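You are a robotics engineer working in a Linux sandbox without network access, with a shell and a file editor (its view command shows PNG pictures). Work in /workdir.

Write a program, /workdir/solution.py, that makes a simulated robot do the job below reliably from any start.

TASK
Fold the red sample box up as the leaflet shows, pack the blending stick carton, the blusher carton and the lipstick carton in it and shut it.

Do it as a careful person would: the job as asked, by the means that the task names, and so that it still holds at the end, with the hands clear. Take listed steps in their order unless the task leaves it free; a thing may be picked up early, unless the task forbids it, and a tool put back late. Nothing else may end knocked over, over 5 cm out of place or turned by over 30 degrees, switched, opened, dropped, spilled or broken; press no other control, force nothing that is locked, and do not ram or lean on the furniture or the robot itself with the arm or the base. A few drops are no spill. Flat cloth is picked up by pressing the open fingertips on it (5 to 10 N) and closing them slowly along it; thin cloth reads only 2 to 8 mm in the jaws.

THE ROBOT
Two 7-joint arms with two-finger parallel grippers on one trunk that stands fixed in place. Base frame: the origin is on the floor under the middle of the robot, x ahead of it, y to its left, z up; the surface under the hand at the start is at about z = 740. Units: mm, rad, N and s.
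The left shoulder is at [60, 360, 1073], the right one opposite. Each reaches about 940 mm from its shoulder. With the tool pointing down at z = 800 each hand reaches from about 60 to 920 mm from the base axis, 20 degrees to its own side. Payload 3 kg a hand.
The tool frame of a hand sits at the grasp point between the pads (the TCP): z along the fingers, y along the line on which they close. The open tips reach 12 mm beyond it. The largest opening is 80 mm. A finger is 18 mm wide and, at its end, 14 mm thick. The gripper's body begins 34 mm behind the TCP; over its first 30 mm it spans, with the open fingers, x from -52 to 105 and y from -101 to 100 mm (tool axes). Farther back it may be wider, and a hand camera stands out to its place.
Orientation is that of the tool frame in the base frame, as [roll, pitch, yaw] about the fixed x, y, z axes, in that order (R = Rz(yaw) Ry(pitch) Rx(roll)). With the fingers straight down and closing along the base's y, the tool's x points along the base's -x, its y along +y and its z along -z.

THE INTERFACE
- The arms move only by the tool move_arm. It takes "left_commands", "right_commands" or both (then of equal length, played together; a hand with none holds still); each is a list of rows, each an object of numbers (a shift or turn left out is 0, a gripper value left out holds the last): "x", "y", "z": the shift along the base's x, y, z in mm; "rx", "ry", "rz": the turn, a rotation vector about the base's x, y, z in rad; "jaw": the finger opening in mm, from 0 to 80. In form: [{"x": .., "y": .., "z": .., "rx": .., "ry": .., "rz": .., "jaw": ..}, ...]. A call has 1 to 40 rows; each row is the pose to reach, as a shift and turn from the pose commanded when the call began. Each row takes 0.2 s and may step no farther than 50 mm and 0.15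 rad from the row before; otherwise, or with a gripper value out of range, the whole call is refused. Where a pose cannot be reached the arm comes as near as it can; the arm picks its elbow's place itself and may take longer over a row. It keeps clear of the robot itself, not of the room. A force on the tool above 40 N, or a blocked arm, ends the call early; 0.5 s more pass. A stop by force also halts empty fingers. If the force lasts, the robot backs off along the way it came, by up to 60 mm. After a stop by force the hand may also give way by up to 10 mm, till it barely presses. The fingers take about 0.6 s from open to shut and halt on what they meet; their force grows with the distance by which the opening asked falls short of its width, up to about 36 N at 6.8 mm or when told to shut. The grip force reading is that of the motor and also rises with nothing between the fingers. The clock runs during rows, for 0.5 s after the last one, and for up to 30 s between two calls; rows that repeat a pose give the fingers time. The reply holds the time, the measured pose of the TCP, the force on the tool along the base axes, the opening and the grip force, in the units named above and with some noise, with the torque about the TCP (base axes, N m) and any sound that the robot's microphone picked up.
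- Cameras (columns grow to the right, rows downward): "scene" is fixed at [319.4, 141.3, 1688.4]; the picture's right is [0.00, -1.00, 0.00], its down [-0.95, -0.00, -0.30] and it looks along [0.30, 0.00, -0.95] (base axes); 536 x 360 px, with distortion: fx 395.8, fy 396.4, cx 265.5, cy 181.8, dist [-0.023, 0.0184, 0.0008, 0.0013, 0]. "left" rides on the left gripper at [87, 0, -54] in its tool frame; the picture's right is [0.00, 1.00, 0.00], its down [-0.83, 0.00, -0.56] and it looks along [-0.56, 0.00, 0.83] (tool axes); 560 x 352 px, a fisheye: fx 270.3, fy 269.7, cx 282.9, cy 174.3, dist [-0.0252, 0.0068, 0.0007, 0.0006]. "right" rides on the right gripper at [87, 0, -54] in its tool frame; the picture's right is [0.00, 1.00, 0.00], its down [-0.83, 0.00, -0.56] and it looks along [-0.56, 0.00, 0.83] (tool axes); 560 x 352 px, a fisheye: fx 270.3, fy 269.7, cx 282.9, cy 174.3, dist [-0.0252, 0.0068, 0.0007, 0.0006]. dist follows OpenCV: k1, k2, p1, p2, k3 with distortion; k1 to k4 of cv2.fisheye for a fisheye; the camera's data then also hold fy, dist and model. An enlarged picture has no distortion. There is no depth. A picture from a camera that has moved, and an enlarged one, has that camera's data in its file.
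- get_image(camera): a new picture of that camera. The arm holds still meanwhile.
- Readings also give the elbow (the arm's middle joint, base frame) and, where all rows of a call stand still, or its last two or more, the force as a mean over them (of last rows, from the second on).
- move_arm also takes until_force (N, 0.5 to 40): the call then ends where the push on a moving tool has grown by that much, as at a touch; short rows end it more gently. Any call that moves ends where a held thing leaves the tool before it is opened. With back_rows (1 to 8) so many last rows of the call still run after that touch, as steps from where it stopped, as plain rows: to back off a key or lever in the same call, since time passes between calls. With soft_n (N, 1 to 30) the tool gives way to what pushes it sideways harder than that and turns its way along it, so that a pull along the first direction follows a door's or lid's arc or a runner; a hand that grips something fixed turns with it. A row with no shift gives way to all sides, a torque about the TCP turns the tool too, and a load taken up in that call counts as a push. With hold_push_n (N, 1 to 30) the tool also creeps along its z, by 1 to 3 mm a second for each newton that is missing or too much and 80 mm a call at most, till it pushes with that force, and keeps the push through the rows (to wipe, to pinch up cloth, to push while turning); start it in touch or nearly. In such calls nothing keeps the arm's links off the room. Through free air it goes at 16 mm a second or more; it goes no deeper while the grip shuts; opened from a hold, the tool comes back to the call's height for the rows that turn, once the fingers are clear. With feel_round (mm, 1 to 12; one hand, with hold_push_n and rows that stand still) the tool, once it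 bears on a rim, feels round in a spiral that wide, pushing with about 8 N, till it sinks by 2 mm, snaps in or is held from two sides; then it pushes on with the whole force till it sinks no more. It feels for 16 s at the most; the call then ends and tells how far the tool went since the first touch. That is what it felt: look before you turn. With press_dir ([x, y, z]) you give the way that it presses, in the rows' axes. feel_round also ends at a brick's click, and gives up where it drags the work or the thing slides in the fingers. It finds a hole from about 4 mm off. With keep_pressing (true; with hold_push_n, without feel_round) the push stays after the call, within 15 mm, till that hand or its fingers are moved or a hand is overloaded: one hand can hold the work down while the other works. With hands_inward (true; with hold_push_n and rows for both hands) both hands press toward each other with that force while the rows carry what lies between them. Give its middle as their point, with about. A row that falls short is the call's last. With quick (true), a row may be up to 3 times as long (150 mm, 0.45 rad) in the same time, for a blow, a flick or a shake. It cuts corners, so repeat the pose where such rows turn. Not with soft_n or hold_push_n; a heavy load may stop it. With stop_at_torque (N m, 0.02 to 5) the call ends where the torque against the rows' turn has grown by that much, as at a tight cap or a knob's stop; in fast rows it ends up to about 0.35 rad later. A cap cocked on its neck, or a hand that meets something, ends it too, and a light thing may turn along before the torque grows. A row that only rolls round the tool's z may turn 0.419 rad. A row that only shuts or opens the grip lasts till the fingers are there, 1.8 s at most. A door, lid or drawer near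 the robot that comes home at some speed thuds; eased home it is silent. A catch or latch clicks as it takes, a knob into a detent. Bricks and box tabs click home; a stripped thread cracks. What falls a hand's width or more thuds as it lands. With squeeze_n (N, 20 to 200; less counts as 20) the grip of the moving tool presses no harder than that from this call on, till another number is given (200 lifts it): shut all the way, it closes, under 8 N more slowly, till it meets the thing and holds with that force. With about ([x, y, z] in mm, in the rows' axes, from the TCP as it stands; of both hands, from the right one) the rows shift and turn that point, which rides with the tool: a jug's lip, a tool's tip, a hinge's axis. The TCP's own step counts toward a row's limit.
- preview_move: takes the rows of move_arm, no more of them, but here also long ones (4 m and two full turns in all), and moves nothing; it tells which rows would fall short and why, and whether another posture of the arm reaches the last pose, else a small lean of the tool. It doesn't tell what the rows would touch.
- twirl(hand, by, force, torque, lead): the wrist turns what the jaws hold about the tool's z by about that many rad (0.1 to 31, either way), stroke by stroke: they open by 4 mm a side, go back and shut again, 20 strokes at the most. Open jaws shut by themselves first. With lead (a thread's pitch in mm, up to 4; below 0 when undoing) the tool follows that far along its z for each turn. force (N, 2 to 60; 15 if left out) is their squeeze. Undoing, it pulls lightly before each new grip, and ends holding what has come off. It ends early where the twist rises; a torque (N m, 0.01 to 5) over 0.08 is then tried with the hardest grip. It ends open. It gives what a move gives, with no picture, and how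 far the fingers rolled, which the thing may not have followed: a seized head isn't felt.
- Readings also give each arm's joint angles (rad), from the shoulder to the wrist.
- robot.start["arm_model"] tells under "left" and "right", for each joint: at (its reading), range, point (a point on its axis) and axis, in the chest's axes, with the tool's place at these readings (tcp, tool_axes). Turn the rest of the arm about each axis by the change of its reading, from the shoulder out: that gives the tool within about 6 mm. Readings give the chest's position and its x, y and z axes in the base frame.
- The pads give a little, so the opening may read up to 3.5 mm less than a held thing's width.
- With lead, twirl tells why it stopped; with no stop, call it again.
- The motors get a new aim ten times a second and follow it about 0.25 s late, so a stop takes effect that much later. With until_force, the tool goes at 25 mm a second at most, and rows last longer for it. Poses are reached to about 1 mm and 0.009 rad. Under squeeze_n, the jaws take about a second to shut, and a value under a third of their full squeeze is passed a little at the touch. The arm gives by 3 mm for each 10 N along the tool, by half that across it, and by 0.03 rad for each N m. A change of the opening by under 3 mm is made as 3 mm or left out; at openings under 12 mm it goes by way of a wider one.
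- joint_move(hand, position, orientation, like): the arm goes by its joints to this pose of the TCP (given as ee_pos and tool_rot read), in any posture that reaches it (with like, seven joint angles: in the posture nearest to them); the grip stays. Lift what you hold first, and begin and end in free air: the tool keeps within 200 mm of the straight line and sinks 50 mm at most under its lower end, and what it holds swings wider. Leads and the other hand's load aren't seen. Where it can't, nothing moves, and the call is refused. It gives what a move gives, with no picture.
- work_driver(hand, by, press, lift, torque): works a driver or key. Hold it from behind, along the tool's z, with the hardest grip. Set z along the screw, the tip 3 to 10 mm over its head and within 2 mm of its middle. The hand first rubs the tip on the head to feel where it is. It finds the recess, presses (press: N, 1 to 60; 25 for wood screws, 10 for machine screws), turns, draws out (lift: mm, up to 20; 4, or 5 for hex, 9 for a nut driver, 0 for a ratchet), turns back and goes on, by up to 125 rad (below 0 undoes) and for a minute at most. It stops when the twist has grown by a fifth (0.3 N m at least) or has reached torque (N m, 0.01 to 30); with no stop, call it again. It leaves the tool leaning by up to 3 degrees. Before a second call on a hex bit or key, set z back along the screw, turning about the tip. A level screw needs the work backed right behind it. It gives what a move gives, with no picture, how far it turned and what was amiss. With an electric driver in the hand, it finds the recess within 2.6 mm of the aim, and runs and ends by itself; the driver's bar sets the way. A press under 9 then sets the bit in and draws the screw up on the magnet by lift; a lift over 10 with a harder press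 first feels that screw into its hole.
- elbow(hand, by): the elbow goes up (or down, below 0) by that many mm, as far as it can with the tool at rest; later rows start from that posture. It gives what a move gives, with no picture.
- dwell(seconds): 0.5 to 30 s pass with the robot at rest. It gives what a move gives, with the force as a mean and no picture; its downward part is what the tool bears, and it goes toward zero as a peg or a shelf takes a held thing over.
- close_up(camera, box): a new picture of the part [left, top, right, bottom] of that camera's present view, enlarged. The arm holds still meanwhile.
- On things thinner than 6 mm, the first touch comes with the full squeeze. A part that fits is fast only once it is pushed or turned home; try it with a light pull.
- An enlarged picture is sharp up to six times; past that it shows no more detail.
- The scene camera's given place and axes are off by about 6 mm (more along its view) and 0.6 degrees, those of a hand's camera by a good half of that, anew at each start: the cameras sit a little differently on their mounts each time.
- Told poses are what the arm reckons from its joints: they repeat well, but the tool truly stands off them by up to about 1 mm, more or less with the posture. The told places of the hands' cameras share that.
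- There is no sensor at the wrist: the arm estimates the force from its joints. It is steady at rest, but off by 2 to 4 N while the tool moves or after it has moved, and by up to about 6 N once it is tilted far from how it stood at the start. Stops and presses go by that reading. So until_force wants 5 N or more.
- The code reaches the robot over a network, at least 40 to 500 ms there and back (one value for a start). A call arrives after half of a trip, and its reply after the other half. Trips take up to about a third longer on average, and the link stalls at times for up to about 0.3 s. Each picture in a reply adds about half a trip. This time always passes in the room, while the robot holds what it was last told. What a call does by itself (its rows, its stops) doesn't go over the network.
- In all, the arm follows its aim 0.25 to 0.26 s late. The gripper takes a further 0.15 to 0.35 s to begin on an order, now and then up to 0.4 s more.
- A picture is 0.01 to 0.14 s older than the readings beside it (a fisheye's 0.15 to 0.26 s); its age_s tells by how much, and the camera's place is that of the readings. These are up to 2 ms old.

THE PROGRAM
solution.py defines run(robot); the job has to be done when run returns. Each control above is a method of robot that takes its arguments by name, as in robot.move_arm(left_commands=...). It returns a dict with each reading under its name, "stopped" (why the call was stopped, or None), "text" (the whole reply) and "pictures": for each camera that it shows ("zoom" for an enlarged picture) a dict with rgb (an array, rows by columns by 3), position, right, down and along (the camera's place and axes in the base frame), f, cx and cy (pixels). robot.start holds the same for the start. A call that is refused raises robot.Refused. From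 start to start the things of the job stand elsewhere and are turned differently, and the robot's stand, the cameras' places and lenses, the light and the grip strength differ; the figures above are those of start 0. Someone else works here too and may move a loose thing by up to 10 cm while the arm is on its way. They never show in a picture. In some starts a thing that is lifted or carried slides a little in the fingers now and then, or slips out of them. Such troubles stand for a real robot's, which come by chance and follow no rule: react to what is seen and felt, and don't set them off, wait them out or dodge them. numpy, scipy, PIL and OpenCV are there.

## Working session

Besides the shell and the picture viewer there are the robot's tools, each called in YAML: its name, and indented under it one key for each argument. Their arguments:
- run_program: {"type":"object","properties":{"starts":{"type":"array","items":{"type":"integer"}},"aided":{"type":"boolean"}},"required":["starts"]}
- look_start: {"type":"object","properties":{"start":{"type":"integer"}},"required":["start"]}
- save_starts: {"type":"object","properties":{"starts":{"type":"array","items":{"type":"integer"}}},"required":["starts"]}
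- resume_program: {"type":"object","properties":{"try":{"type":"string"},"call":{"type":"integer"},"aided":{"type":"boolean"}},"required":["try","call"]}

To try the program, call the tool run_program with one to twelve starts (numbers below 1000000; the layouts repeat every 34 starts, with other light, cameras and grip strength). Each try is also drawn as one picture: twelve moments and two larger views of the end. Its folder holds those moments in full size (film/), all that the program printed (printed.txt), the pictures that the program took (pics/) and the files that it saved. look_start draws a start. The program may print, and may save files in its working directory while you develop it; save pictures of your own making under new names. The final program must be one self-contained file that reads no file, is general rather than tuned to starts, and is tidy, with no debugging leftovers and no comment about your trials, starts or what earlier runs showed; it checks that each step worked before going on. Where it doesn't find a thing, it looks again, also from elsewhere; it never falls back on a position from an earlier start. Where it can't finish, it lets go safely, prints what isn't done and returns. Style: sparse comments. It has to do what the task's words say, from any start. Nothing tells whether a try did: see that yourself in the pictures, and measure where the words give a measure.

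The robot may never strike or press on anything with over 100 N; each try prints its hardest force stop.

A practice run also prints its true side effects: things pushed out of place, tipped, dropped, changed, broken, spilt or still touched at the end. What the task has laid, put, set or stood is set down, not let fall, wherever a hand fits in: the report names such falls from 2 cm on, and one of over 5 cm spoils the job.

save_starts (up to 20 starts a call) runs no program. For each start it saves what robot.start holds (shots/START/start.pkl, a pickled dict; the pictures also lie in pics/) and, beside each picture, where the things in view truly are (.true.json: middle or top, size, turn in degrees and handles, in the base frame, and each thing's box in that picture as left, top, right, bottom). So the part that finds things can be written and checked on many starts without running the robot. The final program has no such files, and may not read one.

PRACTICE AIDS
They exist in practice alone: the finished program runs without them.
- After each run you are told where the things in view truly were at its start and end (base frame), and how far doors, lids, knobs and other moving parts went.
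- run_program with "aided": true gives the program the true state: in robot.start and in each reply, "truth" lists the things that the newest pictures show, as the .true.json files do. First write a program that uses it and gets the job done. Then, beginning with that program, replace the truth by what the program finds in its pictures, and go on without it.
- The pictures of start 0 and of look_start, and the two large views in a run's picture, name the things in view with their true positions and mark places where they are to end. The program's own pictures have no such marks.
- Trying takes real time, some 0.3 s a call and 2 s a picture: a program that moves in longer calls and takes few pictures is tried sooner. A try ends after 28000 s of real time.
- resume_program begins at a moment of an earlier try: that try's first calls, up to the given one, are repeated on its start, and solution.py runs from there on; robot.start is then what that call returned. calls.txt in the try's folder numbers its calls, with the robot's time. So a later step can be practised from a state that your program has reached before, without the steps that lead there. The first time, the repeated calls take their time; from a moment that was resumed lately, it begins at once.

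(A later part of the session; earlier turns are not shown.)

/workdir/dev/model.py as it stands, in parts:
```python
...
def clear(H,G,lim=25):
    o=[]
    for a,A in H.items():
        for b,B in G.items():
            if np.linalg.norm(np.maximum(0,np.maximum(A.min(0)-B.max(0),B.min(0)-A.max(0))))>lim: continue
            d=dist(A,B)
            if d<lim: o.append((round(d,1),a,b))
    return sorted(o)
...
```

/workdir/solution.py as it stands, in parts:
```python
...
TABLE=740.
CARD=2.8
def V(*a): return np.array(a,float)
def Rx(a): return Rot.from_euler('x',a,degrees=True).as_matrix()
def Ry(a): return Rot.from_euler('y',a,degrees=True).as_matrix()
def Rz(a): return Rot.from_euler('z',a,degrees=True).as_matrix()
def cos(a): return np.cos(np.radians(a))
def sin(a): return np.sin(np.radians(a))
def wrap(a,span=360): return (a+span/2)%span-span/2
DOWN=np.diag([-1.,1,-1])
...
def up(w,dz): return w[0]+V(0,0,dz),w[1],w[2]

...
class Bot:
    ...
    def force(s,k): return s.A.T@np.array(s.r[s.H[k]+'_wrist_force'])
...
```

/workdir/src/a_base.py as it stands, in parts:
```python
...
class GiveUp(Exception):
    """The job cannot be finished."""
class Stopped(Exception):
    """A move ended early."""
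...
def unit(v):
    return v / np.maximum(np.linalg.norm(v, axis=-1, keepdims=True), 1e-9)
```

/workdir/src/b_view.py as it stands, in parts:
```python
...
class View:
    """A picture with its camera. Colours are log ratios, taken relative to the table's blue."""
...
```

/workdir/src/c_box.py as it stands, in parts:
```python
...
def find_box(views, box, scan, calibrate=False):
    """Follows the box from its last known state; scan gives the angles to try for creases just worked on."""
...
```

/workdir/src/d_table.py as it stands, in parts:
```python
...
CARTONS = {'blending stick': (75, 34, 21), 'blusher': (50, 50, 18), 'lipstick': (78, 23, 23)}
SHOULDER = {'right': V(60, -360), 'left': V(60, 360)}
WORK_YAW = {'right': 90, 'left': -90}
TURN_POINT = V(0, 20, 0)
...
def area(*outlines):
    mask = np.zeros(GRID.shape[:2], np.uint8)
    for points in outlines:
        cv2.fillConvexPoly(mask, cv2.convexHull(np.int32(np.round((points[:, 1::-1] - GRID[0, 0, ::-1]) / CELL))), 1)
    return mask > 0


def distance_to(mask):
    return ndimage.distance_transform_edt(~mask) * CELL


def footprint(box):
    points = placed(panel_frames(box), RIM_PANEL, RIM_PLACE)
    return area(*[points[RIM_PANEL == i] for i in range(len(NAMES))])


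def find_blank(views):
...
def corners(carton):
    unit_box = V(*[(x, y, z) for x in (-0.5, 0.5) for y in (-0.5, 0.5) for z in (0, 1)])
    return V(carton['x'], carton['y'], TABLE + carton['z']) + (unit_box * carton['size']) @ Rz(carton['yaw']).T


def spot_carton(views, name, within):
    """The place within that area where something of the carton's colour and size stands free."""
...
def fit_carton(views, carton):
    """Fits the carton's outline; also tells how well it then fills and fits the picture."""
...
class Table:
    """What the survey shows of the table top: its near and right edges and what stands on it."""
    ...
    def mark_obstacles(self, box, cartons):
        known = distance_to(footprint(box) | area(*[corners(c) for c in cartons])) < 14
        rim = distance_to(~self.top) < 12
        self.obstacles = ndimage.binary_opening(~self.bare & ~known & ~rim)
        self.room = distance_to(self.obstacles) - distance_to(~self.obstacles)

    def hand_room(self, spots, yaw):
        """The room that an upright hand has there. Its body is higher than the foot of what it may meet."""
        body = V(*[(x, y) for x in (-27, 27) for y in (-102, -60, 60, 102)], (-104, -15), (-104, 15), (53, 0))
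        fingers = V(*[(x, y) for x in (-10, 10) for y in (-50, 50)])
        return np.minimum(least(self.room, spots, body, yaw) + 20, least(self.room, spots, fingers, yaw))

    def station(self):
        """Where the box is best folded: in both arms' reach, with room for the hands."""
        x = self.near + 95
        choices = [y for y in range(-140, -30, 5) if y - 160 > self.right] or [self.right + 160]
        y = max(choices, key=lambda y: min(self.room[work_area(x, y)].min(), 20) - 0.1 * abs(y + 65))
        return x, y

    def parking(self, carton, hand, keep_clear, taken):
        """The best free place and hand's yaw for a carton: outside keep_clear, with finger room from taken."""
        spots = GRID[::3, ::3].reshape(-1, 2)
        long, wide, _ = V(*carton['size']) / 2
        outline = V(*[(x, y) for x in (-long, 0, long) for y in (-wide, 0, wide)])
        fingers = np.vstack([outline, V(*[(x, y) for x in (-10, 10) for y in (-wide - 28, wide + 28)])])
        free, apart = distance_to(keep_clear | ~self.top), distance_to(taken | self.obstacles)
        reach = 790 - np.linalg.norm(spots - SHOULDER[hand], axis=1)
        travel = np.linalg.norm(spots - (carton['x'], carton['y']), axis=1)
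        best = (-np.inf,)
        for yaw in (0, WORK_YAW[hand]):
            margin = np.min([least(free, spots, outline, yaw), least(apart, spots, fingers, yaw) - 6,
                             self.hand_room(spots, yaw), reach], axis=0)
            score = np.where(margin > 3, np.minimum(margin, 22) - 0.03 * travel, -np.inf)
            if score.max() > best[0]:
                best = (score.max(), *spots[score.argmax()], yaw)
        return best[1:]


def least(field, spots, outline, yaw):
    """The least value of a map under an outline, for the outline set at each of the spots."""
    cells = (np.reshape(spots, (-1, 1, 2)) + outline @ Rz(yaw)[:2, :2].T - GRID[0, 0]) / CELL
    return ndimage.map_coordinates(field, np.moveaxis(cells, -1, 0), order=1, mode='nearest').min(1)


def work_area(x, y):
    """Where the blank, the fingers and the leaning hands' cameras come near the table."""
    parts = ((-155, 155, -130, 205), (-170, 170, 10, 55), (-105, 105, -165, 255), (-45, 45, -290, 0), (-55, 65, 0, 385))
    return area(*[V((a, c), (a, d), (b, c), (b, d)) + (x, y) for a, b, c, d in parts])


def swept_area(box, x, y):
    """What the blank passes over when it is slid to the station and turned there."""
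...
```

View /workdir/pics/m.png

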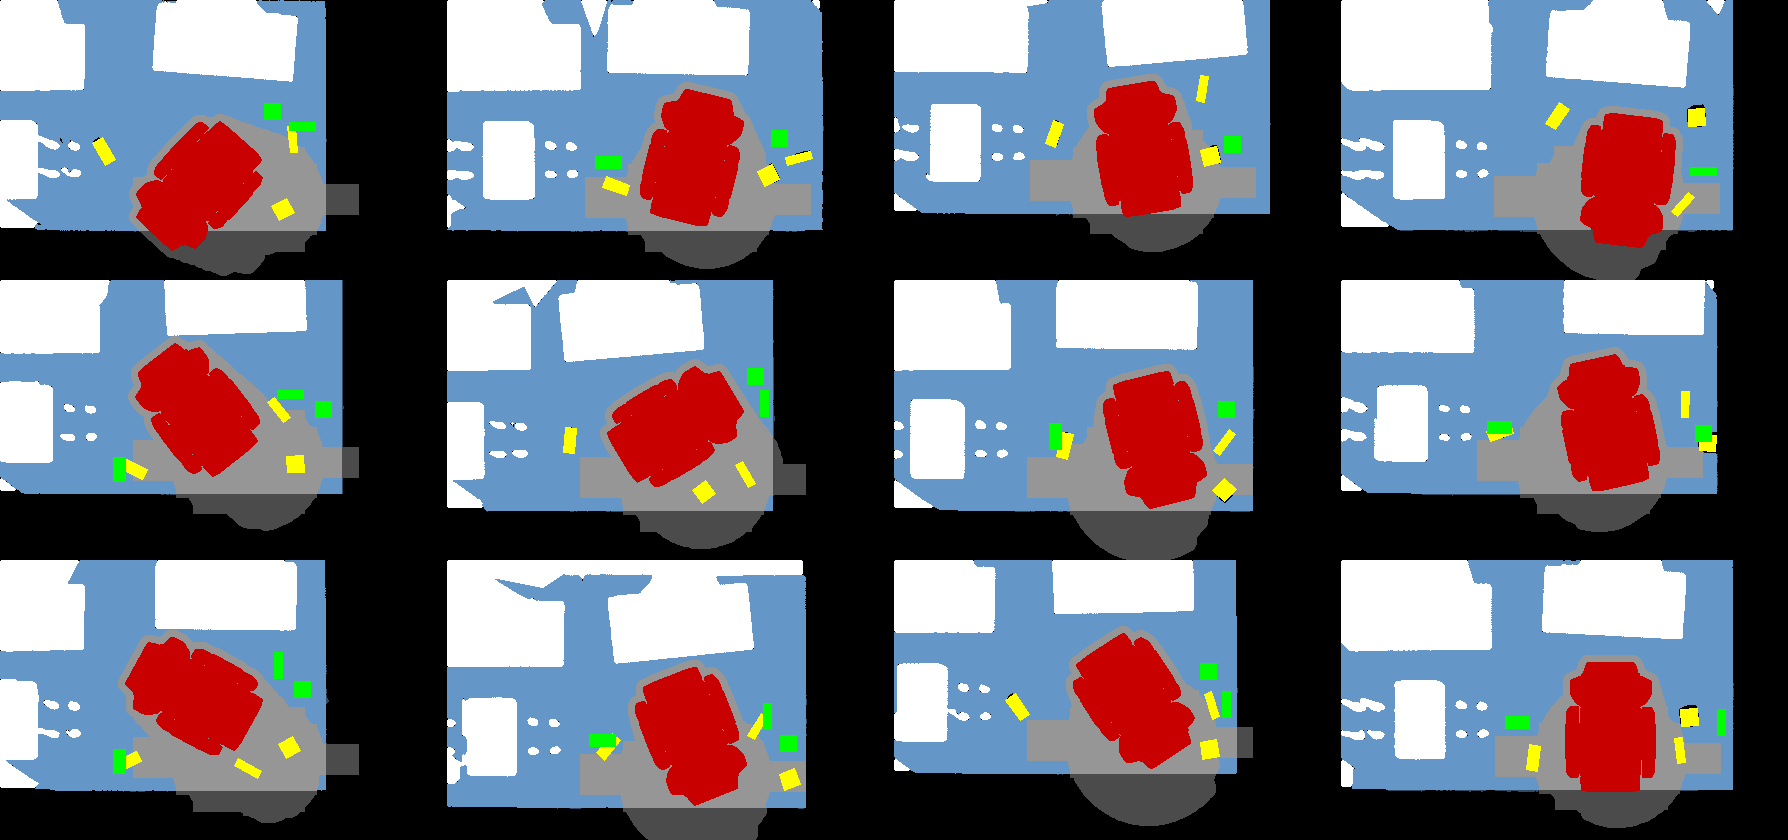

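```bash
cd /workdir; python3 - <<'EOF'
s=open('src/d_table.py').read()
s=s.replace("        free, apart = distance_to(keep_clear | ~self.top), distance_to(taken | self.obstacles)\n","        free = np.minimum(distance_to(keep_clear), 0.6 * distance_to(~self.top))\n        apart = distance_to(taken | self.obstacles)\n")
open('src/d_table.py','w').write(s)
EOF
cat > src/e_hands.py <<'EOF'
# ---------------------------------------------------------------- the hands

ELBOW_OUT = [-0.55, 1.1, 0.95, 2.0, -1.15, 0.5, -0.5]
TIP = V(*[(x, y, 12) for x in (-6, 6) for y in (-13.5, 13.5)], *[(x, y, 9) for x in (-9, 9) for y in (-14.5, 14.5)])


def tool(yaw, to_x=0, to_y=0):
    """A hand that points down, turned by yaw, its wrist leaning toward +x and +y."""
    return Rx(-to_y) @ Ry(to_x) @ Rz(yaw) @ DOWN


def by(local, point, R, jaw=0):
    """The pose (position, orientation, opening) that brings this point of the tool to point."""
    return V(*point) - R @ V(*local), R, jaw


def shut(point, R):
    """Shut fingers with their tip over point and their lowest corner at its height."""
    tip = R @ V(0, 0, 12)
    return V(*point) - (tip[0], tip[1], (TIP @ R.T)[:, 2].min()), R, 0


def pad(point, R, jaw, side):
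    """Open fingers; the lower edge of the pad on that side (along x) is at point."""
    y = np.sign(R[0, 1] * side) * jaw / 2
    tip = R @ V(0, y, 12)
    return V(*point) - (tip[0], tip[1], ((TIP * (1, 0, 1) + (0, y, 0)) @ R.T)[:, 2].min()), R, jaw


def moved(pose, x=0, y=0, z=0, jaw=None):
    return pose[0] + (x, y, z), pose[1], pose[2] if jaw is None else jaw


class Hands:
    """Moves the two hands through poses given in a frame on the table."""

    def __init__(self, robot):
        self.robot, self.reading = robot, robot.start
        self.carrying = False
        self.aim = {hand: self.measured(hand) for hand in SHOULDER}
        self.frame()

    def frame(self, x=0, y=0, yaw=0):
        self.origin, self.axes = V(x, y, TABLE), Rz(yaw)

    def measured(self, hand):
        return V(*self.reading[hand + '_ee_pos']), Rotation.from_euler('xyz', self.reading[hand + '_tool_rot']).as_matrix()

    def width(self, hand):
        return self.reading[hand + '_gripper_width']

    def pose(self, hand):
        p, R = self.aim[hand]
        return self.axes.T @ (p - self.origin), self.axes.T @ R, None

    def call(self, control, **arguments):
        try:
            self.reading = getattr(self.robot, control)(**arguments)
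        except self.robot.Refused as why:
            raise Stopped(str(why))
        return self.reading

    def rows(self, ways, step, turn):
        """Both hands' ways cut into equal numbers of short steps."""
        rows = {hand: [(*self.aim[hand], None)] for hand in ways}
        for i in range(max(map(len, ways.values()))):
            legs = {}
            for hand, way in ways.items():
                p, R, jaw = way[min(i, len(way) - 1)] if way else self.pose(hand)
                p0, R0, _ = rows[hand][-1]
                spin = Rotation.from_matrix(self.axes @ R @ R0.T).as_rotvec()
                legs[hand] = p0, R0, self.origin + self.axes @ p - p0, spin, jaw
            n = int(np.ceil(max(max(np.linalg.norm(leg[2]) / step, np.linalg.norm(leg[3]) / turn, 1) for leg in legs.values())))
            for hand, (p0, R0, shift, spin, jaw) in legs.items():
                rows[hand] += [(p0 + shift * k / n, Rotation.from_rotvec(spin * k / n).as_matrix() @ R0, jaw)
                               for k in range(1, n + 1)]
        return {hand: r[1:] for hand, r in rows.items()}

    def command(self, hand, p, R, jaw):
        p0, R0 = self.aim[hand]
        values = map(float, (*(p - p0), *Rotation.from_matrix(R @ R0.T).as_rotvec()))
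        return {**dict(zip(('x', 'y', 'z', 'rx', 'ry', 'rz'), values)), **({} if jaw is None else {'jaw': float(jaw)})}

    def move(self, right=(), left=(), step=40, turn=0.13, **options):
        """Returns whether a touch that was asked for ended the move."""
        ways = {'right': right, 'left': left}
        rows = self.rows(ways, step, turn)
        moving = [hand for hand in ways if ways[hand]]
        for _ in range(12):
            commands = {hand + '_commands': [self.command(hand, *row) for row in rows[hand][:40]] for hand in moving}
            why = self.call('move_arm', **commands, **options)['stopped']
            done = 40
            if why:
                self.aim = {hand: self.measured(hand) for hand in ways}
                if 'left the tool' not in why and 'until_force' in options:
                    return True
                if 'left the tool' not in why or self.carrying:
                    raise Stopped(why)
                # Card sliding off a finger also counts as a lost thing: both hands go on from there.
                row = re.search(r'row (\d+)', why)
                done, moving = max(int(row.group(1)) - 2, 0) if row else 0, list(ways)
            else:
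                self.aim.update({hand: rows[hand][:40][-1][:2] for hand in moving})
                if any(np.linalg.norm(self.measured(hand)[0] - self.aim[hand][0]) > 20 for hand in moving):
                    self.aim = {hand: self.measured(hand) for hand in ways}
                    raise Stopped('a hand fell short of its pose')
            rows = {hand: r[done:] for hand, r in rows.items()}
            if not rows['left']:
                return False
        raise Stopped('a move kept stopping')

    def one(self, hand, *way, **options):
        return self.move(**{hand: way}, **options)

    def rise(self, hand, by_mm, step=15):
        self.one(hand, moved(self.pose(hand), z=by_mm), step=step)

    def reach(self, hand, pose, over=130):
        """Goes to a pose in free air from above, then swings the elbow out, which keeps the arms apart."""
        self.one(hand, moved(pose, z=max(0, over - pose[0][2])), pose, step=45, turn=0.145)
        p, R = self.aim[hand]
        angles = Rotation.from_matrix(R).as_euler('xyz').tolist()
        if self.call('joint_move', hand=hand, position=p.tolist(), orientation=angles, like=ELBOW_OUT)['stopped']:
            self.aim = {hand: self.measured(hand) for hand in SHOULDER}
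            raise Stopped(self.reading['stopped'])

    def wait(self, seconds):
        self.call('dwell', seconds=seconds)


EOF
cat > src/f_fold.py <<'EOF'
# ---------------------------------------------------------------- folding (poses are in the box frame)
# Card springs back by nearly half, so free panels are bent far past their place and held there a while.

def hold(hands, hand, spot, depth=6.5):
    """Presses flat card down with shut fingers; the arm's give sets the force."""
    R = tool(WORK_YAW[hand], 0, -25 if hand == 'right' else 25)
    hands.reach(hand, shut((*spot, 55), R))
    hands.one(hand, shut((*spot, 8), R), step=25)
    hands.one(hand, shut((*spot, CARD - depth), R), step=2.5)


def fold_over(hands, hand, at, length, now, peak):
    """Raises a panel by its edge with one pad and lays it over. at(distance from the crease, height) is the pad's pose."""
    def edge(angle, r=length, push=0, below=0):
        return at((r - push) * cos(angle) + 1.4 * sin(angle), max(-2, 1.4 + r * sin(angle) - 1.4 * cos(angle) - below))

    hands.one(hand, at(length + 4, 6), step=25)
    if now < 8:
        # Friction lifts the edge until it slips; it then stays high enough for the pad to get a hold.
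        hands.one(hand, at(length + 4, -2), at(length - 6, -2), *[edge(a, push=6) for a in np.linspace(0, 26, 7)], step=1.5)
        hands.one(hand, at(length + 7, length * sin(26)), at(length + 5, 6), step=8)
    hands.one(hand, at(length + 4, 0), at(length - 6, 0), *[edge(a, push=6, below=5) for a in np.linspace(12, 60, 7)], step=2.5)
    hands.one(hand, *[edge(a, length - 10) for a in np.arange(peak, 85, -10)[::-1]], step=4)
    hands.wait(8)
    hands.one(hand, at(8, length - 7), at(length - 10, length - 3), at(length - 10, length + 30), step=15)


def side_up(hands, box, s, peak):
    R = tool(-90, 2.7 * s)

    def at(out, z):
        return pad((s * (91.5 + out), 32, z), R, 60, s)

    hold(hands, 'right', (-35 * s, -34))
    hands.one('left', pad((s * 141, 100, 100), R, 60, s))
    hands.reach('left', at(49, 55), over=0)
    fold_over(hands, 'left', at, 43.2, box[named('side', s)], peak)
    hands.move([moved(hands.pose('right'), z=60)], [pad((s * 120, 110, 80), R, 60, s)], step=15)


def take_side(hands, hand, s, y, lean):
    grip = V(s * 92.5, y, 31), tool(WORK_YAW[hand], 2 * s, lean), 40
    hands.reach(hand, moved(grip, z=45))
    hands.one(hand, grip, step=15)
    hands.one(hand, moved(grip, jaw=0), squeeze_n=200)


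def leave_side(hands, hand):
    hands.one(hand, moved(hands.pose(hand), jaw=30))
    hands.rise(hand, 50, step=20)


def sweep_ear(hands, hand, s, peak):
    end = -1 if hand == 'right' else 1
    R = tool(WORK_YAW[hand], 0, 15 * end)

    def at(angle, z=20):
        off = 1.4 + 21.5 * abs(cos(angle)) + 10 * abs(sin(angle))
        return shut((s * (91.5 - 31 * sin(angle) + off * cos(angle)), end * (53.2 + 31 * cos(angle) + off * sin(angle)), z), R)

    hands.reach(hand, at(-55, 60))
    hands.one(hand, at(-55), step=20)
    hands.one(hand, *[at(a) for a in np.linspace(-55, peak, 15)], step=8)
    hands.wait(3)
    hands.one(hand, at(120), at(80), at(75, 65), step=15)


def front_ear_in(hands, box, s, peak):
    take_side(hands, 'left', s, 43, 23)
    sweep_ear(hands, 'right', s, peak)
    leave_side(hands, 'left')


def tip_over(hands, hand, crease, angle, at_top=None):
    """Tips the box, held by a side, over one of its creases, so that the table bends the panel beyond."""
    p, R, _ = hands.pose(hand)
    pivot = V(0, crease, CARD / 2)
    way = [(pivot + T @ (p - pivot), T @ R, None) for T in map(Rx, np.linspace(0, -np.sign(crease) * angle, 10))]
    hands.one(hand, *way, turn=0.08, step=20)
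    hands.wait(3)
    if at_top:
        at_top()
    hands.one(hand, *way[::-1], turn=0.1, step=20)
    leave_side(hands, hand)


def start_front_wall(hands, box, angle):
    hands.one('right', shut((0, -300, 190), tool(90, 0, -15)))
    take_side(hands, 'left', -1, -15, 18)
    tip_over(hands, 'left', -56.5, angle)


def front_wall_up(hands, box, hold_s):
    def at(y, z):
        return by((-9, 0, 9), (0, y, z), tool(90, 0, -25))

    hands.reach('right', at(-160, 50))
    hold(hands, 'left', (0, 44), 5.5)
    hands.one('right', at(-152, 11), step=15)
    hands.one('right', at(-137, 11), at(-131, 24), step=3)
    hands.one('right', at(-112, 49), at(-85, 62), at(-66, 60), at(-54, 57), step=5)
    hands.wait(hold_s)
    hands.one('right', at(-100, 60), at(-135, 66), at(-150, 100), step=15)
    hands.rise('left', 60)


def crease_wall_top(hands, box, hold_s):
    """The upper of the two creases would give first; a grip across it makes the lower one give."""
    def at(wall, top, jaw, out=14):
        return V(0, -56.5, 1.4) + 43 * V(0, -cos(wall), sin(wall)) + out * V(0, -cos(top), sin(top)), tool(0, 0, top - 90), jaw

    hands.reach('right', at(58, 62, 44, 85), over=160)
    hold(hands, 'left', (0, 44), 5.5)
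    hands.one('right', at(58, 62, 44, 25), step=15)
    hands.one('right', at(58, 62, 44), step=4)
    hands.one('right', at(58, 62, 0), squeeze_n=200)
    hands.one('right', at(54, 83, 0, 12), at(42, 87, 0, 13), at(22, 90, 0), turn=0.08, step=5)
    hands.wait(hold_s)
    hands.one('right', at(42, 84, 0), step=10)
    hands.one('right', at(42, 84, 30))
    hands.one('right', at(42, 80, 30, 75), step=15)
    hands.rise('left', 60)


def roll_inner_wall(hands, box):
    """One finger rolls the inner wall over; then both pinch the double wall until its tabs drop into the slots."""
    def at(y, z, lean=32, jaw=40, back=0.0):
        return by((0, jaw / 2 + back, 12), (0, y, z), tool(0, 0, -lean), jaw)

    def snug(y, z, lean, slack):
        return at(y, z, lean, (y + 57.9) / cos(lean) + slack)

    def pinch(lean):
        return by((0, 0, 12), (0, -52.5, 9), tool(0, 0, lean))

    hands.reach('right', at(-112, 105, back=13.5), over=160)
    hold(hands, 'left', (0, 44), 5.5)
    hands.one('right', at(-108, 70, back=13.5), step=20)
    hands.one('right', *[at(y, z, back=13.5) for y, z in ((-88, 74), (-63, 81), (-41, 79))], step=6)
    hands.one('right', at(-25, 67, back=13.5), step=4)
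    hands.one('right', at(-32.5, 52), at(-31, 43), step=3)
    hands.one('right', at(-31, 35, 28, 34), at(-34, 29, 28, 28), step=2, turn=0.04)
    hands.one('left', moved(hands.pose('left'), z=12), shut((0, 125, 70), tool(-90, 0, 25)), step=15)
    hands.one('right', snug(-31, 27, 20, 2), snug(-30, 22, 0, 1), snug(-31, 9, 0, 1), step=2.5, turn=0.06)
    hands.one('right', pinch(0), squeeze_n=200, step=1.5)
    for _ in range(10):
        hands.one('right', pinch(5), pinch(-3), pinch(0), turn=0.04)
        if hands.width('right') < 11.5:
            break
        hands.wait(2)
    hands.one('right', moved(hands.pose('right'), jaw=50))
    hands.rise('right', 60, step=20)


def back_ear_in(hands, box, s, peak):
    R = tool(90, 0, -20)
    hands.reach('right', shut((0, -50, 80), R))
    hands.one('right', shut((0, -47, 52), R), step=15)
    hands.one('right', shut((0, -47, 39.5), R), step=2.5)
    sweep_ear(hands, 'left', s, peak)
    hands.rise('right', 40)


def wing_in(hands, box, s, peak):
    def at(out, z):
        over = np.clip((28 - out) / 28, 0, 1)
        return pad((s * (87 + out), 154 - 12 * over, z), tool(90, 2.7 * s, -10 * over), 60, s)

    hold(hands, 'left', (-30 * s, 193))
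    hands.reach('right', at(41, 55))
    fold_over(hands, 'right', at, 35, box[named('wing', s)], peak)
    hands.move([moved(hands.pose('right'), y=-40, z=60)], [moved(hands.pose('left'), z=60)], step=15)


def start_flap(hands, box, angle):
    def let_go():
        hands.one('left', moved(hands.pose('left'), z=10), shut((0, 262, 45), tool(-90, 0, 25)), step=15)

    hold(hands, 'left', (-10, 217), 5)
    take_side(hands, 'right', -1, 20, -28)
    tip_over(hands, 'right', 203, angle, let_go)


def flap_in(hands, box, y):
    """The flap is left at about 60 degrees: its spring against the inner wall is what keeps the lid shut."""
    def at(y, z):
        return by((-9, 0, 9), (35, y, z), tool(-90, 0, 20))

    hands.reach('left', at(250, 40))
    hold(hands, 'right', (-20, 140), 5.8)
    hands.one('left', at(245, 9), step=15)
    hands.one('left', at(232, 9), at(225, 14), at(213, 20), step=2.5)
    hands.one('left', at(y, 25), step=3)
    hands.wait(8)
    hands.one('left', at(225, 25), at(255, 60), step=15)
    hands.one('right', moved(hands.pose('right'), z=40), shut((0, 60, 120), tool(90, 0, -20)), step=20)


def start_back_wall(hands, box, angle):
    take_side(hands, 'right', -1, 20, -28)
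    tip_over(hands, 'right', 56.5, angle)


def behind_lid(first, last):
    """The left hand's way as it pushes the straight back wall and lid from one angle to another."""
    way = []
    for a in np.linspace(first, last, 9):
        end = V(56.5 + 147 * cos(a) + 1.4 * sin(a), 1.4 + 147 * sin(a) - 1.4 * cos(a))
        way.append(by((-9, 0, 9), (0, *(end - 17 * V(cos(max(a, 65)), sin(max(a, 65))))), tool(-90, 0, 25)))
    return way


def back_wall_up(hands, box, hold_s):
    way = behind_lid(box['back wall'] - 2, 94)
    hold(hands, 'right', (0, -8), 5.5)
    hands.reach('left', moved(way[0], y=40, z=50), over=190)
    hands.one('left', moved(way[0], y=25), step=20)
    hands.one('left', *way, step=8)
    hands.wait(hold_s)
    way = behind_lid(90, 36)
    hands.one('left', *way, moved(way[-1], y=35), step=15)
    hands.rise('right', 70)


def on_lid(wall, lid, along, off=0.0):
    """A point on the lid's outside, that far from its crease."""
    a, n = wall + lid, CARD / 2 + off
    return V(0, 56.5 + 43.2 * cos(wall) + along * cos(a) + n * sin(a), 1.4 + 43.2 * sin(wall) + along * sin(a) - n * cos(a))


def hold_front(hands):
    R = tool(90, 0, -40)
    hands.reach('right', shut((0, -60, 80), R))
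    hands.one('right', shut((0, -60, 47), R), step=15)
    hands.one('right', shut((0, -60, 33), R), step=2)


def crease_lid(hands, box, peak):
    def at(wall, lid, along=75, off=0.5):
        return by((-8, 0, 10), on_lid(wall, lid, along, off), tool(-90, 0, 25))

    way = behind_lid(box['back wall'] - 4, 90)
    hold_front(hands)
    hands.reach('left', moved(way[0], y=35), over=210)
    hands.one('left', *way, at(90, 15, 83), at(90, 30, 78), at(90, 45), at(90, peak), step=8)
    hands.wait(4)
    hands.one('left', at(90, 45), at(90, 35), at(70, 30), at(45, 28, off=15), step=15)
    hands.rise('right', 50)


def shut_lid(hands, box):
    """The left hand brings the lid down from its crease while the right one guides the flap in behind the front wall."""
    def heel(wall, lid, off=0):
        return by((-8, 0, 10), on_lid(wall, lid, 10, off), tool(-90, 0, 43))

    def on_crease(lid):
        return by((-2, 0, 12), (0, 57.6, 39.1), tool(-90, 0, 90 - lid))

    def on_flap(lid, flap, off=0.0, along=20):
        a, n = lid + flap, 2.2 + off
        point = 0, 56.5 - 103.2 * sin(lid) - along * sin(a) + n * cos(a), 44.6 + 103.2 * cos(lid) + along * cos(a) + n * sin(a)
        return by((-7.5, 0, 10.5), point, tool(90, 0, -8))

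    hold_front(hands)
    hands.reach('left', moved(heel(45, 36, 12), y=45, z=30), over=210)
    hands.one('left', heel(45, 36, 12), step=20)
    hands.one('left', heel(50, 37), heel(70, 37), heel(90, 40), step=4)
    hands.one('left', on_crease(48), step=2)
    hands.one('right', shut((0, -68, 55), tool(90, 0, -40)), shut((0, -120, 85), tool(90, 0, -25)), step=10)
    hands.one('right', on_flap(45, 60, 15, 70), on_flap(36, 60, 5), step=20)
    hands.one('right', on_flap(45, 60), on_flap(56, 62), step=4)
    steps = (58, 75, -0.5), (61, 90, -1), (65, 105, -1.5), (71, 106, -1.5), (76, 104, -1.5)
    hands.move([on_flap(*s) for s in steps], [on_crease(s[0]) for s in steps], step=2.5)
    off = moved(hands.pose('right'), y=-20, z=3)
    hands.one('right', off, moved(off, z=37), step=5)
    hands.one('right', shut((0, -27, 85), tool(90, 0, -15)), step=10)
    hands.one('right', shut((0, -32, 42), tool(90, 0, -15)), step=3)
    hands.wait(5)
    hands.rise('right', 40, step=4)
    hands.rise('left', 40, step=4)


def named(panel, s):
    return panel + ('+' if s > 0 else '-')


EOF
cat > src/g_job.py <<'EOF'
# ---------------------------------------------------------------- the job

LOOK = {'right': (V(0, -95, 200), tool(90, 0, -10), 80), 'left': (V(0, 185, 215), tool(-90, 0, 10), 80)}
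# name: place in the box, the hand's yaw there (None: its working yaw)
PACKING = {'blending stick': (-40, 3, None), 'blusher': (7, 9, 0), 'lipstick': (46, 3, None)}


class Job:
    def __init__(self, robot):
        self.hands = Hands(robot)
        self.blue, self.mount = {}, {}
        self.box, self.cartons = None, {}
        self.table = self.station = None
        self.to_do = ['fold the box', *[f'pack the {name} carton' for name in CARTONS], 'shut the box']

    # ------------------------------------------------------------ seeing

    def see(self, *cameras):
        self.hands.wait(0.5)
        views = []
        for camera in cameras:
            picture = self.hands.call('get_image', camera=camera)['pictures'][camera]
            views.append(View(camera, picture, self.blue.get(camera), self.mount.get(camera, np.zeros(6))))
            self.blue.setdefault(camera, views[-1].blue)
        return views

    def look_round(self, shift=0):
        """Pictures of the whole table from three poses of each hand."""
        hands, views = self.hands, []
        hands.frame()
        self.lift(260)
        for x, y, z, yaw in ((470, 400, 340, 90), (570, 170, 300, 90), (530, 230, 330, 0)):
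            poses = [(V(x + shift, s * (y + shift), z), tool(-s * yaw), 80) for s in (-1, 1)]
            hands.move([poses[0]], [poses[1]], step=45, turn=0.145)
            if not views:
                hands.reach('right', poses[0])
                hands.reach('left', poses[1])
                views += self.see('scene')
            views += self.see('right', 'left')
        return views

    def survey(self):
        for shift in (0, -50, 40):
            views = self.look_round(shift)
            self.box, self.table = find_blank(views), Table(views)
            spotted = {name: spot_carton(views, name, self.table.top) for name in CARTONS}
            if self.box and all(spotted.values()):
                self.mount = {v.camera: v.mount for v in views}
                self.cartons = {name: fit_carton(views[1:], c)[0] for name, c in spotted.items()}
                self.table.mark_obstacles(self.box, self.cartons.values())
                self.station = self.table.station()
                return
        raise GiveUp('the blank or a carton was not found')

    def lift(self, height=190):
        poses = [self.hands.pose(hand) for hand in SHOULDER]
        if min(p[0][2] for p in poses) < height - 1:
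            self.hands.move(*[[moved(p, z=max(0, height - p[0][2]))] for p in poses])

    def look(self, scan=None):
        """Brings the hands over the box, measures it and sets the work frame on it."""
        hands, box = self.hands, self.box
        self.lift()
        for x, z in ((0, 0), (30, 60), (-40, 100)):
            if abs(wrap(box['yaw'])) < 20:
                hands.frame(box['x'], box['y'], box['yaw'])
            else:
                hands.frame(*(V(box['x'], box['y'] - 45) + (Rz(box['yaw']) @ V(0, 40, 0))[:2]))
            hands.move(*[[moved(LOOK[hand], x=x, z=z)] for hand in SHOULDER], step=45, turn=0.145)
            box, quality = find_box(self.see('right', 'left'), self.box, scan or {})
            if quality > 0.6:
                self.box = box
                hands.frame(box['x'], box['y'], box['yaw'])
                return quality
            box = self.box
        raise GiveUp('the box does not look as it should')

    # ------------------------------------------------------------ the box

    def back_off(self):
        """After a stop: lets go and draws both hands outward and up."""
        hands = self.hands
        hands.carrying = False
        for hand in SHOULDER:
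            if 1 < hands.width(hand) < 62:
                hands.one(hand, moved(hands.pose(hand), jaw=hands.width(hand) + 14))
        hands.move([moved(hands.pose('right'), y=-10, z=60)], [moved(hands.pose('left'), y=10, z=60)], step=10)

    def square(self):
        """Slides and turns the box to the station under two pressing fingertips."""
        hands = self.hands
        flat = self.box['side+'] < 30
        middle, radius = (TURN_POINT, 105) if flat else (V(0, 80, 0), 85)
        for _ in range(14):
            box = self.box
            start = V(box['x'], box['y'], 0) + Rz(box['yaw']) @ middle
            shift, turn = V(*self.station, 0) + middle - start, -wrap(box['yaw'])
            if abs(turn) < 3 and abs(shift[0]) < 7 and abs(shift[1]) < 20:
                return
            turn = 0 if np.linalg.norm(shift) > 45 else np.clip(turn * 1.3, -60, 60)

            def poses(t, z):
                at, arm = start + shift * t + (0, 0, z), Rz(turn * (t - 0.5)) @ V(0, radius, 0)
                return shut(at - arm, tool(90, 0, -10)), shut(at + arm, tool(-90, 0, 10))

            hands.frame()
            try:
                for hand, pose in zip(SHOULDER, poses(0, 60)):
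                    hands.reach(hand, pose)
                hands.move(*zip(poses(0, 8)), step=25)
                hands.move(*zip(poses(0, 1)), step=2.5)
                hands.move(*zip(*[poses(t, 1) for t in np.linspace(0, 1, 7)[1:]]), step=6)
                hands.move(*zip(poses(1, 40)), step=15)
                yaw = box['yaw'] + turn * 0.8
                x, y, _ = start + shift * 0.9 - Rz(yaw) @ middle
                self.box = {**box, 'x': x, 'y': y, 'yaw': yaw}
            except Stopped:
                self.back_off()
            self.look()
        raise GiveUp('the blank could not be laid square')

    def step(self, act, wanted, settings, expected=None):
        """Does a step, with one setting after another, until the creases named are in their ranges."""
        for setting in settings:
            if self.box['back wall'] < 5:
                self.square()
            try:
                act(self.hands, self.box, *setting)
                self.box.update(expected or {})
            except Stopped:
                self.back_off()
            self.look({name: np.arange(-40 if 'ear' in name else 0, 116, 2.0) for name in wanted})
            if all(low <= self.box[name] <= high for name, (low, high) in wanted.items()):
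                return
        raise GiveUp('the ' + ' and '.join(wanted).strip('+-') + ' would not stay in place')

    def fold(self):
        self.square()
        for s in (1, -1):
            self.step(side_up, {named('side', s): (80, 100)}, [(s, 158)] * 3 + [(s, 162)] * 2,
                      {named('front ear', s): -20, named('back ear', s): -20})
        for s in (1, -1):
            self.step(front_ear_in, {named('front ear', s): (75, 115)}, [(s, 170)] * 3)
        self.step(start_front_wall, {'front wall': (9, 90)}, [(44,), (50,), (55,)])
        self.step(front_wall_up, {'front wall': (38, 90)}, [(4,), (8,), (12,)])
        self.step(crease_wall_top, {'front wall': (25, 90), 'wall top': (12, 90)}, [(3,), (6,)], {'front wall': 45, 'wall top': 30})
        self.step(roll_inner_wall, {'front wall': (83, 100)}, [()] * 3, {'front wall': 90, 'wall top': 80, 'inner wall': 99})
        for s in (1, -1):
            self.step(back_ear_in, {named('back ear', s): (75, 115)}, [(s, 170)] * 3)
        for s in (1, -1):
            self.step(wing_in, {named('wing', s): (90, 110)}, [(s, 165)] * 3 + [(s, 170)] * 2)
        self.step(start_flap, {'flap': (14, 90)}, [(50,), (55,), (60,)])
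        self.step(flap_in, {'flap': (50, 80)}, [(198,), (195,), (192,)])
        self.step(start_back_wall, {'back wall': (9, 90)}, [(42,), (48,), (54,)])
        self.step(back_wall_up, {'back wall': (34, 90)}, [(1,), (5,), (10,)])

    def close(self):
        self.step(crease_lid, {'back wall': (30, 90), 'lid': (20, 90)}, [(61,), (70,)], {'back wall': 46, 'lid': 32})
        self.step(shut_lid, {'back wall': (80, 100), 'lid': (80, 105)}, [()] * 4, {'back wall': 88, 'lid': 93, 'flap': 87})

    # ------------------------------------------------------------ the cartons

    def hand_for(self, carton):
        return min(SHOULDER, key=lambda hand: np.linalg.norm(SHOULDER[hand] - (carton['x'], carton['y'])))

    def grip_pose(self, hand, carton):
        """The hand's pose on a carton: across its width, with the most room, leaning out where the arm is short."""
        spot, square = V(carton['x'], carton['y']), carton['size'][0] == carton['size'][1]
        middle = WORK_YAW[hand] / 2
        yaws = [middle + wrap(carton['yaw'] + turn - middle, 180) for turn in ((0, 90) if square else (0,))]
        others = distance_to(area(*[corners(c) for c in self.cartons.values() if c['name'] != carton['name']]))
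        fingers = V(*[(x, s * (carton['size'][1] / 2 + 26)) for x in (-9, 9) for s in (-1, 1)])
        yaw = max(yaws, key=lambda yaw: min(self.table.hand_room(spot, yaw)[0], least(others, spot, fingers, yaw)[0], 15)
                  - 0.02 * abs(yaw - middle))
        out = spot - SHOULDER[hand]
        lean = np.clip((np.linalg.norm(out) - 775) / 3.5, 0, 25)
        return V(*spot, carton['z'] + 19), tool(yaw, *(-lean * unit(out))), min(80, carton['size'][1] + 24)

    def make_way(self, hand):
        """Takes the other hand up to its own side."""
        other = 'left' if hand == 'right' else 'right'
        self.hands.frame()
        self.lift()
        self.hands.one(other, (V(470, SHOULDER[other][1], 280), tool(WORK_YAW[other]), 80), step=45, turn=0.145)

    def refind(self, name):
        for shift in (0, -50, 40):
            views = self.look_round(shift)
            carton = spot_carton(views, name, self.table.top)
            if carton:
                self.cartons[name] = fit_carton(views[1:], carton)[0]
                return
        raise GiveUp(f'the {name} carton was lost from sight')

    def pick(self, name):
        """Returns the hand that has lifted the carton."""
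        hands = self.hands
        for _ in range(7):
            hand = self.hand_for(self.cartons[name])
            self.make_way(hand)
            aimed = self.grip_pose(hand, self.cartons[name])
            hands.one(hand, moved(aimed, z=170), moved(aimed, z=95), step=45, turn=0.145)
            carton, quality = fit_carton(self.see(hand), self.cartons[name])
            if quality < 0.45:
                self.refind(name)
                continue
            self.cartons[name] = carton
            grip = self.grip_pose(hand, carton)
            if np.linalg.norm(grip[0] - aimed[0]) > 20 or np.trace(grip[1] @ aimed[1].T) < 2.8:
                continue
            hands.one(hand, moved(grip, z=95), moved(grip, z=30), step=25)
            if hands.one(hand, grip, until_force=8, step=5):
                continue
            hands.one(hand, moved(grip, jaw=0), squeeze_n=20)
            hands.wait(0.5)
            if abs(hands.width(hand) - carton['size'][1]) < 6:
                hands.carrying = True
                return hand, grip
            hands.one(hand, grip)
        raise GiveUp(f'the {name} carton could not be gripped')

    def put(self, name, target, clear, slide=None):
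        """Picks a carton up and sets it down at target(hand), which gives x, y, z and the hand's yaw.

        Returns whether it then lies there. clear is the height that it is carried at, slide a last shift along the ground.
        """
        hands = self.hands
        try:
            hand, grip = self.pick(name)
            x, y, z, yaw = target(hand)
            carton = self.cartons[name]
            across_grip = unit(grip[1][:, 1] * (1, 1, 0))
            pitch = np.degrees(np.arcsin(np.cross((0, 0, -1), grip[1][:, 2]) @ across_grip))
            down = V(x, y, z + 19), Rz(yaw) @ Ry(pitch) @ DOWN, None
            hands.one(hand, moved(hands.pose(hand), z=clear - carton['z']), step=15)
            hands.one(hand, moved(down, z=clear - z), step=25)
            self.cartons[name] = {**carton, 'x': x, 'y': y, 'z': z, 'yaw': yaw}
            if hands.width(hand) < carton['size'][1] - 7:
                raise Stopped('the carton slipped out')
            hands.one(hand, moved(down, z=2 if slide is not None else -1), until_force=6, step=5)
            if slide is not None:
                hands.one(hand, moved(down, *slide, 2), step=4)
                hands.one(hand, moved(down, *slide, -1), until_force=6, step=2)
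                self.cartons[name].update(x=x + slide[0], y=y + slide[1])
            hands.carrying = False
            hands.one(hand, moved(hands.pose(hand), jaw=carton['size'][1] + 5))
            hands.one(hand, moved(hands.pose(hand), z=45), step=10)
            hands.one(hand, moved(hands.pose(hand), z=50, jaw=80))
        except Stopped:
            self.back_off()
            self.refind(name)
            return False
        seen, quality = fit_carton(self.see(hand), self.cartons[name])
        if quality < 0.45:
            self.refind(name)
            return False
        self.cartons[name] = seen
        return True

    def clear_space(self):
        """Sets aside the cartons that lie where the blank is turned and folded."""
        for _ in range(9):
            zone = work_area(*self.station) | swept_area(self.box, *self.station)
            name = next((n for n, c in self.cartons.items() if (zone & area(corners(c))).any()), None)
            if name is None:
                return
            taken = footprint(self.box) | area(*[corners(c) for n, c in self.cartons.items() if n != name])

            def place(hand):
                found = self.table.parking(self.cartons[name], hand, zone, taken)
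                if not found:
                    raise GiveUp(f'there is no room to set the {name} carton aside')
                return found[0], found[1], 0.0, found[2]

            self.put(name, place, 35)
        raise GiveUp('the cartons could not be set aside')

    def in_box(self, name):
        box = self.box
        at = (corners(self.cartons[name]) - (box['x'], box['y'], TABLE)) @ Rz(box['yaw'])
        return abs(at[:, 0]).max() < 81 and -41 < at[:, 1].min() and at[:, 1].max() < 50

    def pack(self, name):
        x, y, yaw = PACKING[name]

        def place(hand):
            at = V(self.box['x'], self.box['y'], 0) + Rz(self.box['yaw']) @ V(x, y, 0)
            return at[0], at[1], CARD, self.box['yaw'] + (WORK_YAW[hand] if yaw is None else yaw)

        for _ in range(4):
            # The blusher shoves the blending stick outward, which makes room for the fingers on the lipstick.
            slide = (Rz(self.box['yaw']) @ V(-20, 0, 0))[:2] if name == 'blusher' else None
            self.put(name, place, 62, slide)
            self.look()
            if self.in_box(name):
                return
        raise GiveUp(f'the {name} carton does not lie in the box')

    def work(self):
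        self.survey()
        self.clear_space()
        self.look()
        self.fold()
        self.to_do.pop(0)
        for name in CARTONS:
            self.pack(name)
            self.to_do.pop(0)
        self.close()
        self.to_do.pop(0)


def run(robot):
    job = Job(robot)
    try:
        job.work()
    except (GiveUp, Stopped) as why:
        print(f'Not done: {", ".join(job.to_do)} ({why}).')
        try:
            job.back_off()
            job.lift()
        except Stopped as again:
            print(f'The hands could not be drawn clear ({again}).')
EOF
cat > dev/hook.py <<'EOF'


# ======== dev hook
import json as _json, inspect as _inspect, pickle as _pickle
_T={}; _N=[0]
def _short(n): return (''.join(w[0] for w in n[14:].split()) or 'box') if n.startswith('red sample box') else n
_K={'side+':'rs','side-':'ls','front ear+':'rfe','front ear-':'lfe','back ear+':'rbe','back ear-':'lbe','front wall':'fw','wall top':'wt','inner wall':'iw','back wall':'bw','lid':'l','flap':'lf','wing+':'rlw','wing-':'llw'}
_call=Hands.call
def _c(self,control,**a):
    st=[f for f in _inspect.stack(0)[1:] if f.function not in ('move','one','rise','reach','wait','see','_c')]; where=f'{st[0].function}:{st[0].lineno}'
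    try: r=_call(self,control,**a)
    except Stopped as e: print('  REFUSED',where,str(e)[:150]); raise
    _N[0]+=1
    if r.get('truth'):
        t=r['truth']; _T.clear(); _T.update({_short(x['name']):x for x in (t['things'] if isinstance(t,dict) else t)})
    extra=[l for l in r['text'].split('\n') if not l.startswith(('left','right','clock','chest','stop','picture')) and control!='get_image']
    if r['stopped'] and 'until_force' not in a: print('  STOP',_N[0],where,r['stopped'][:70])
    elif extra and not r['stopped']: print('  T',_N[0],where,str(extra)[:110])
    open('log.jsonl','a').write(_json.dumps({'n':_N[0],'tag':where,'control':control,'o':self.origin.tolist(),'A':self.axes.tolist(),'stopped':r['stopped'],**{k:np.array(v).tolist() for k,v in r.items() if k.startswith(('left_','right_','clock'))},'truth':r.get('truth')})+'\n')
    return r
Hands.call=_c
_look=Job.look
def _l(self,scan=None):
    fr=_inspect.stack(0)[1]; name=fr.frame.f_locals['act'].__name__ if 'act' in fr.frame.f_locals else fr.function
    try: q=_look(self,scan)
    except GiveUp: print(name,'LOOK FAILED',_N[0],{k:round(v['now']) for k,v in _T.items() if abs(v.get('now',0))>2}); raise
    b=self.box; o=f"{_N[0]} {name} q{q:.2f} ({b['x']-self.station[0]:.0f},{b['y']-self.station[1]:.0f},{b['yaw']:.0f})"
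    if 'box' in _T:
        t=_T['box']; e=(b['x']-t['centre'][0],b['y']-t['centre'][1],wrap(b['yaw']-t['yaw']))
        if max(map(abs,e))>1.3 or t['tilt']: o+=' ERR%.1f,%.1f,%.1f'%e+f" t{t['tilt']}"
    for n,k in _K.items():
        t=_T.get(k,{}).get('now')
        if n in (scan or {}) or t is not None and abs(t-b[n])>6: o+=f" {k}={b[n]:.0f}"+('' if t is None else f'/{t:.0f}')
    print(o); _save(self); return q
Job.look=_l
def _save(self): _pickle.dump({k:getattr(self,k) for k in ('blue','mount','box','cartons','station')},open(f'state_{_N[0]}.pkl','wb'))
_put=Job.put
def _p(self,name,*a):
    ok=_put(self,name,*a); c=self.cartons[name]; t=_T.get(name+' carton')
    print(_N[0],'put',name[:7],ok,f"({c['x']-self.box['x']:.0f},{c['y']-self.box['y']:.0f},{c['yaw']:.0f})",'' if t is None else 'err %.0f,%.0f,%.0f z%.0f'%(c['x']-t['centre'][0],c['y']-t['centre'][1],wrap(c['yaw']-t['yaw'],90),t['foot_top_z'][0]-740)); return ok
Job.put=_p
_refind=Job.refind
def _r(self,name): print(_N[0],'refind',name); return _refind(self,name)
Job.refind=_r
EOF
cat > dev/build.sh <<'EOF'
#!/bin/bash
# dev/build.sh [final]: builds solution.py from src/ (with the dev hook unless "final"); dev/extra.py is appended if it exists
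cd /workdir; cat src/*.py > solution.py
if [ "$1" != final ]; then cat dev/hook.py >> solution.py; [ -f dev/extra.py ] && cat dev/extra.py >> solution.py; fi
python3 -m py_compile solution.py
EOF
chmod +x dev/build.sh; dev/build.sh; wc -l src/*
```

```text
   60 src/a_base.py
   71 src/b_view.py
  210 src/c_box.py
  180 src/d_table.py
  130 src/e_hands.py
  286 src/f_fold.py
  322 src/g_job.py
 1259 total
```

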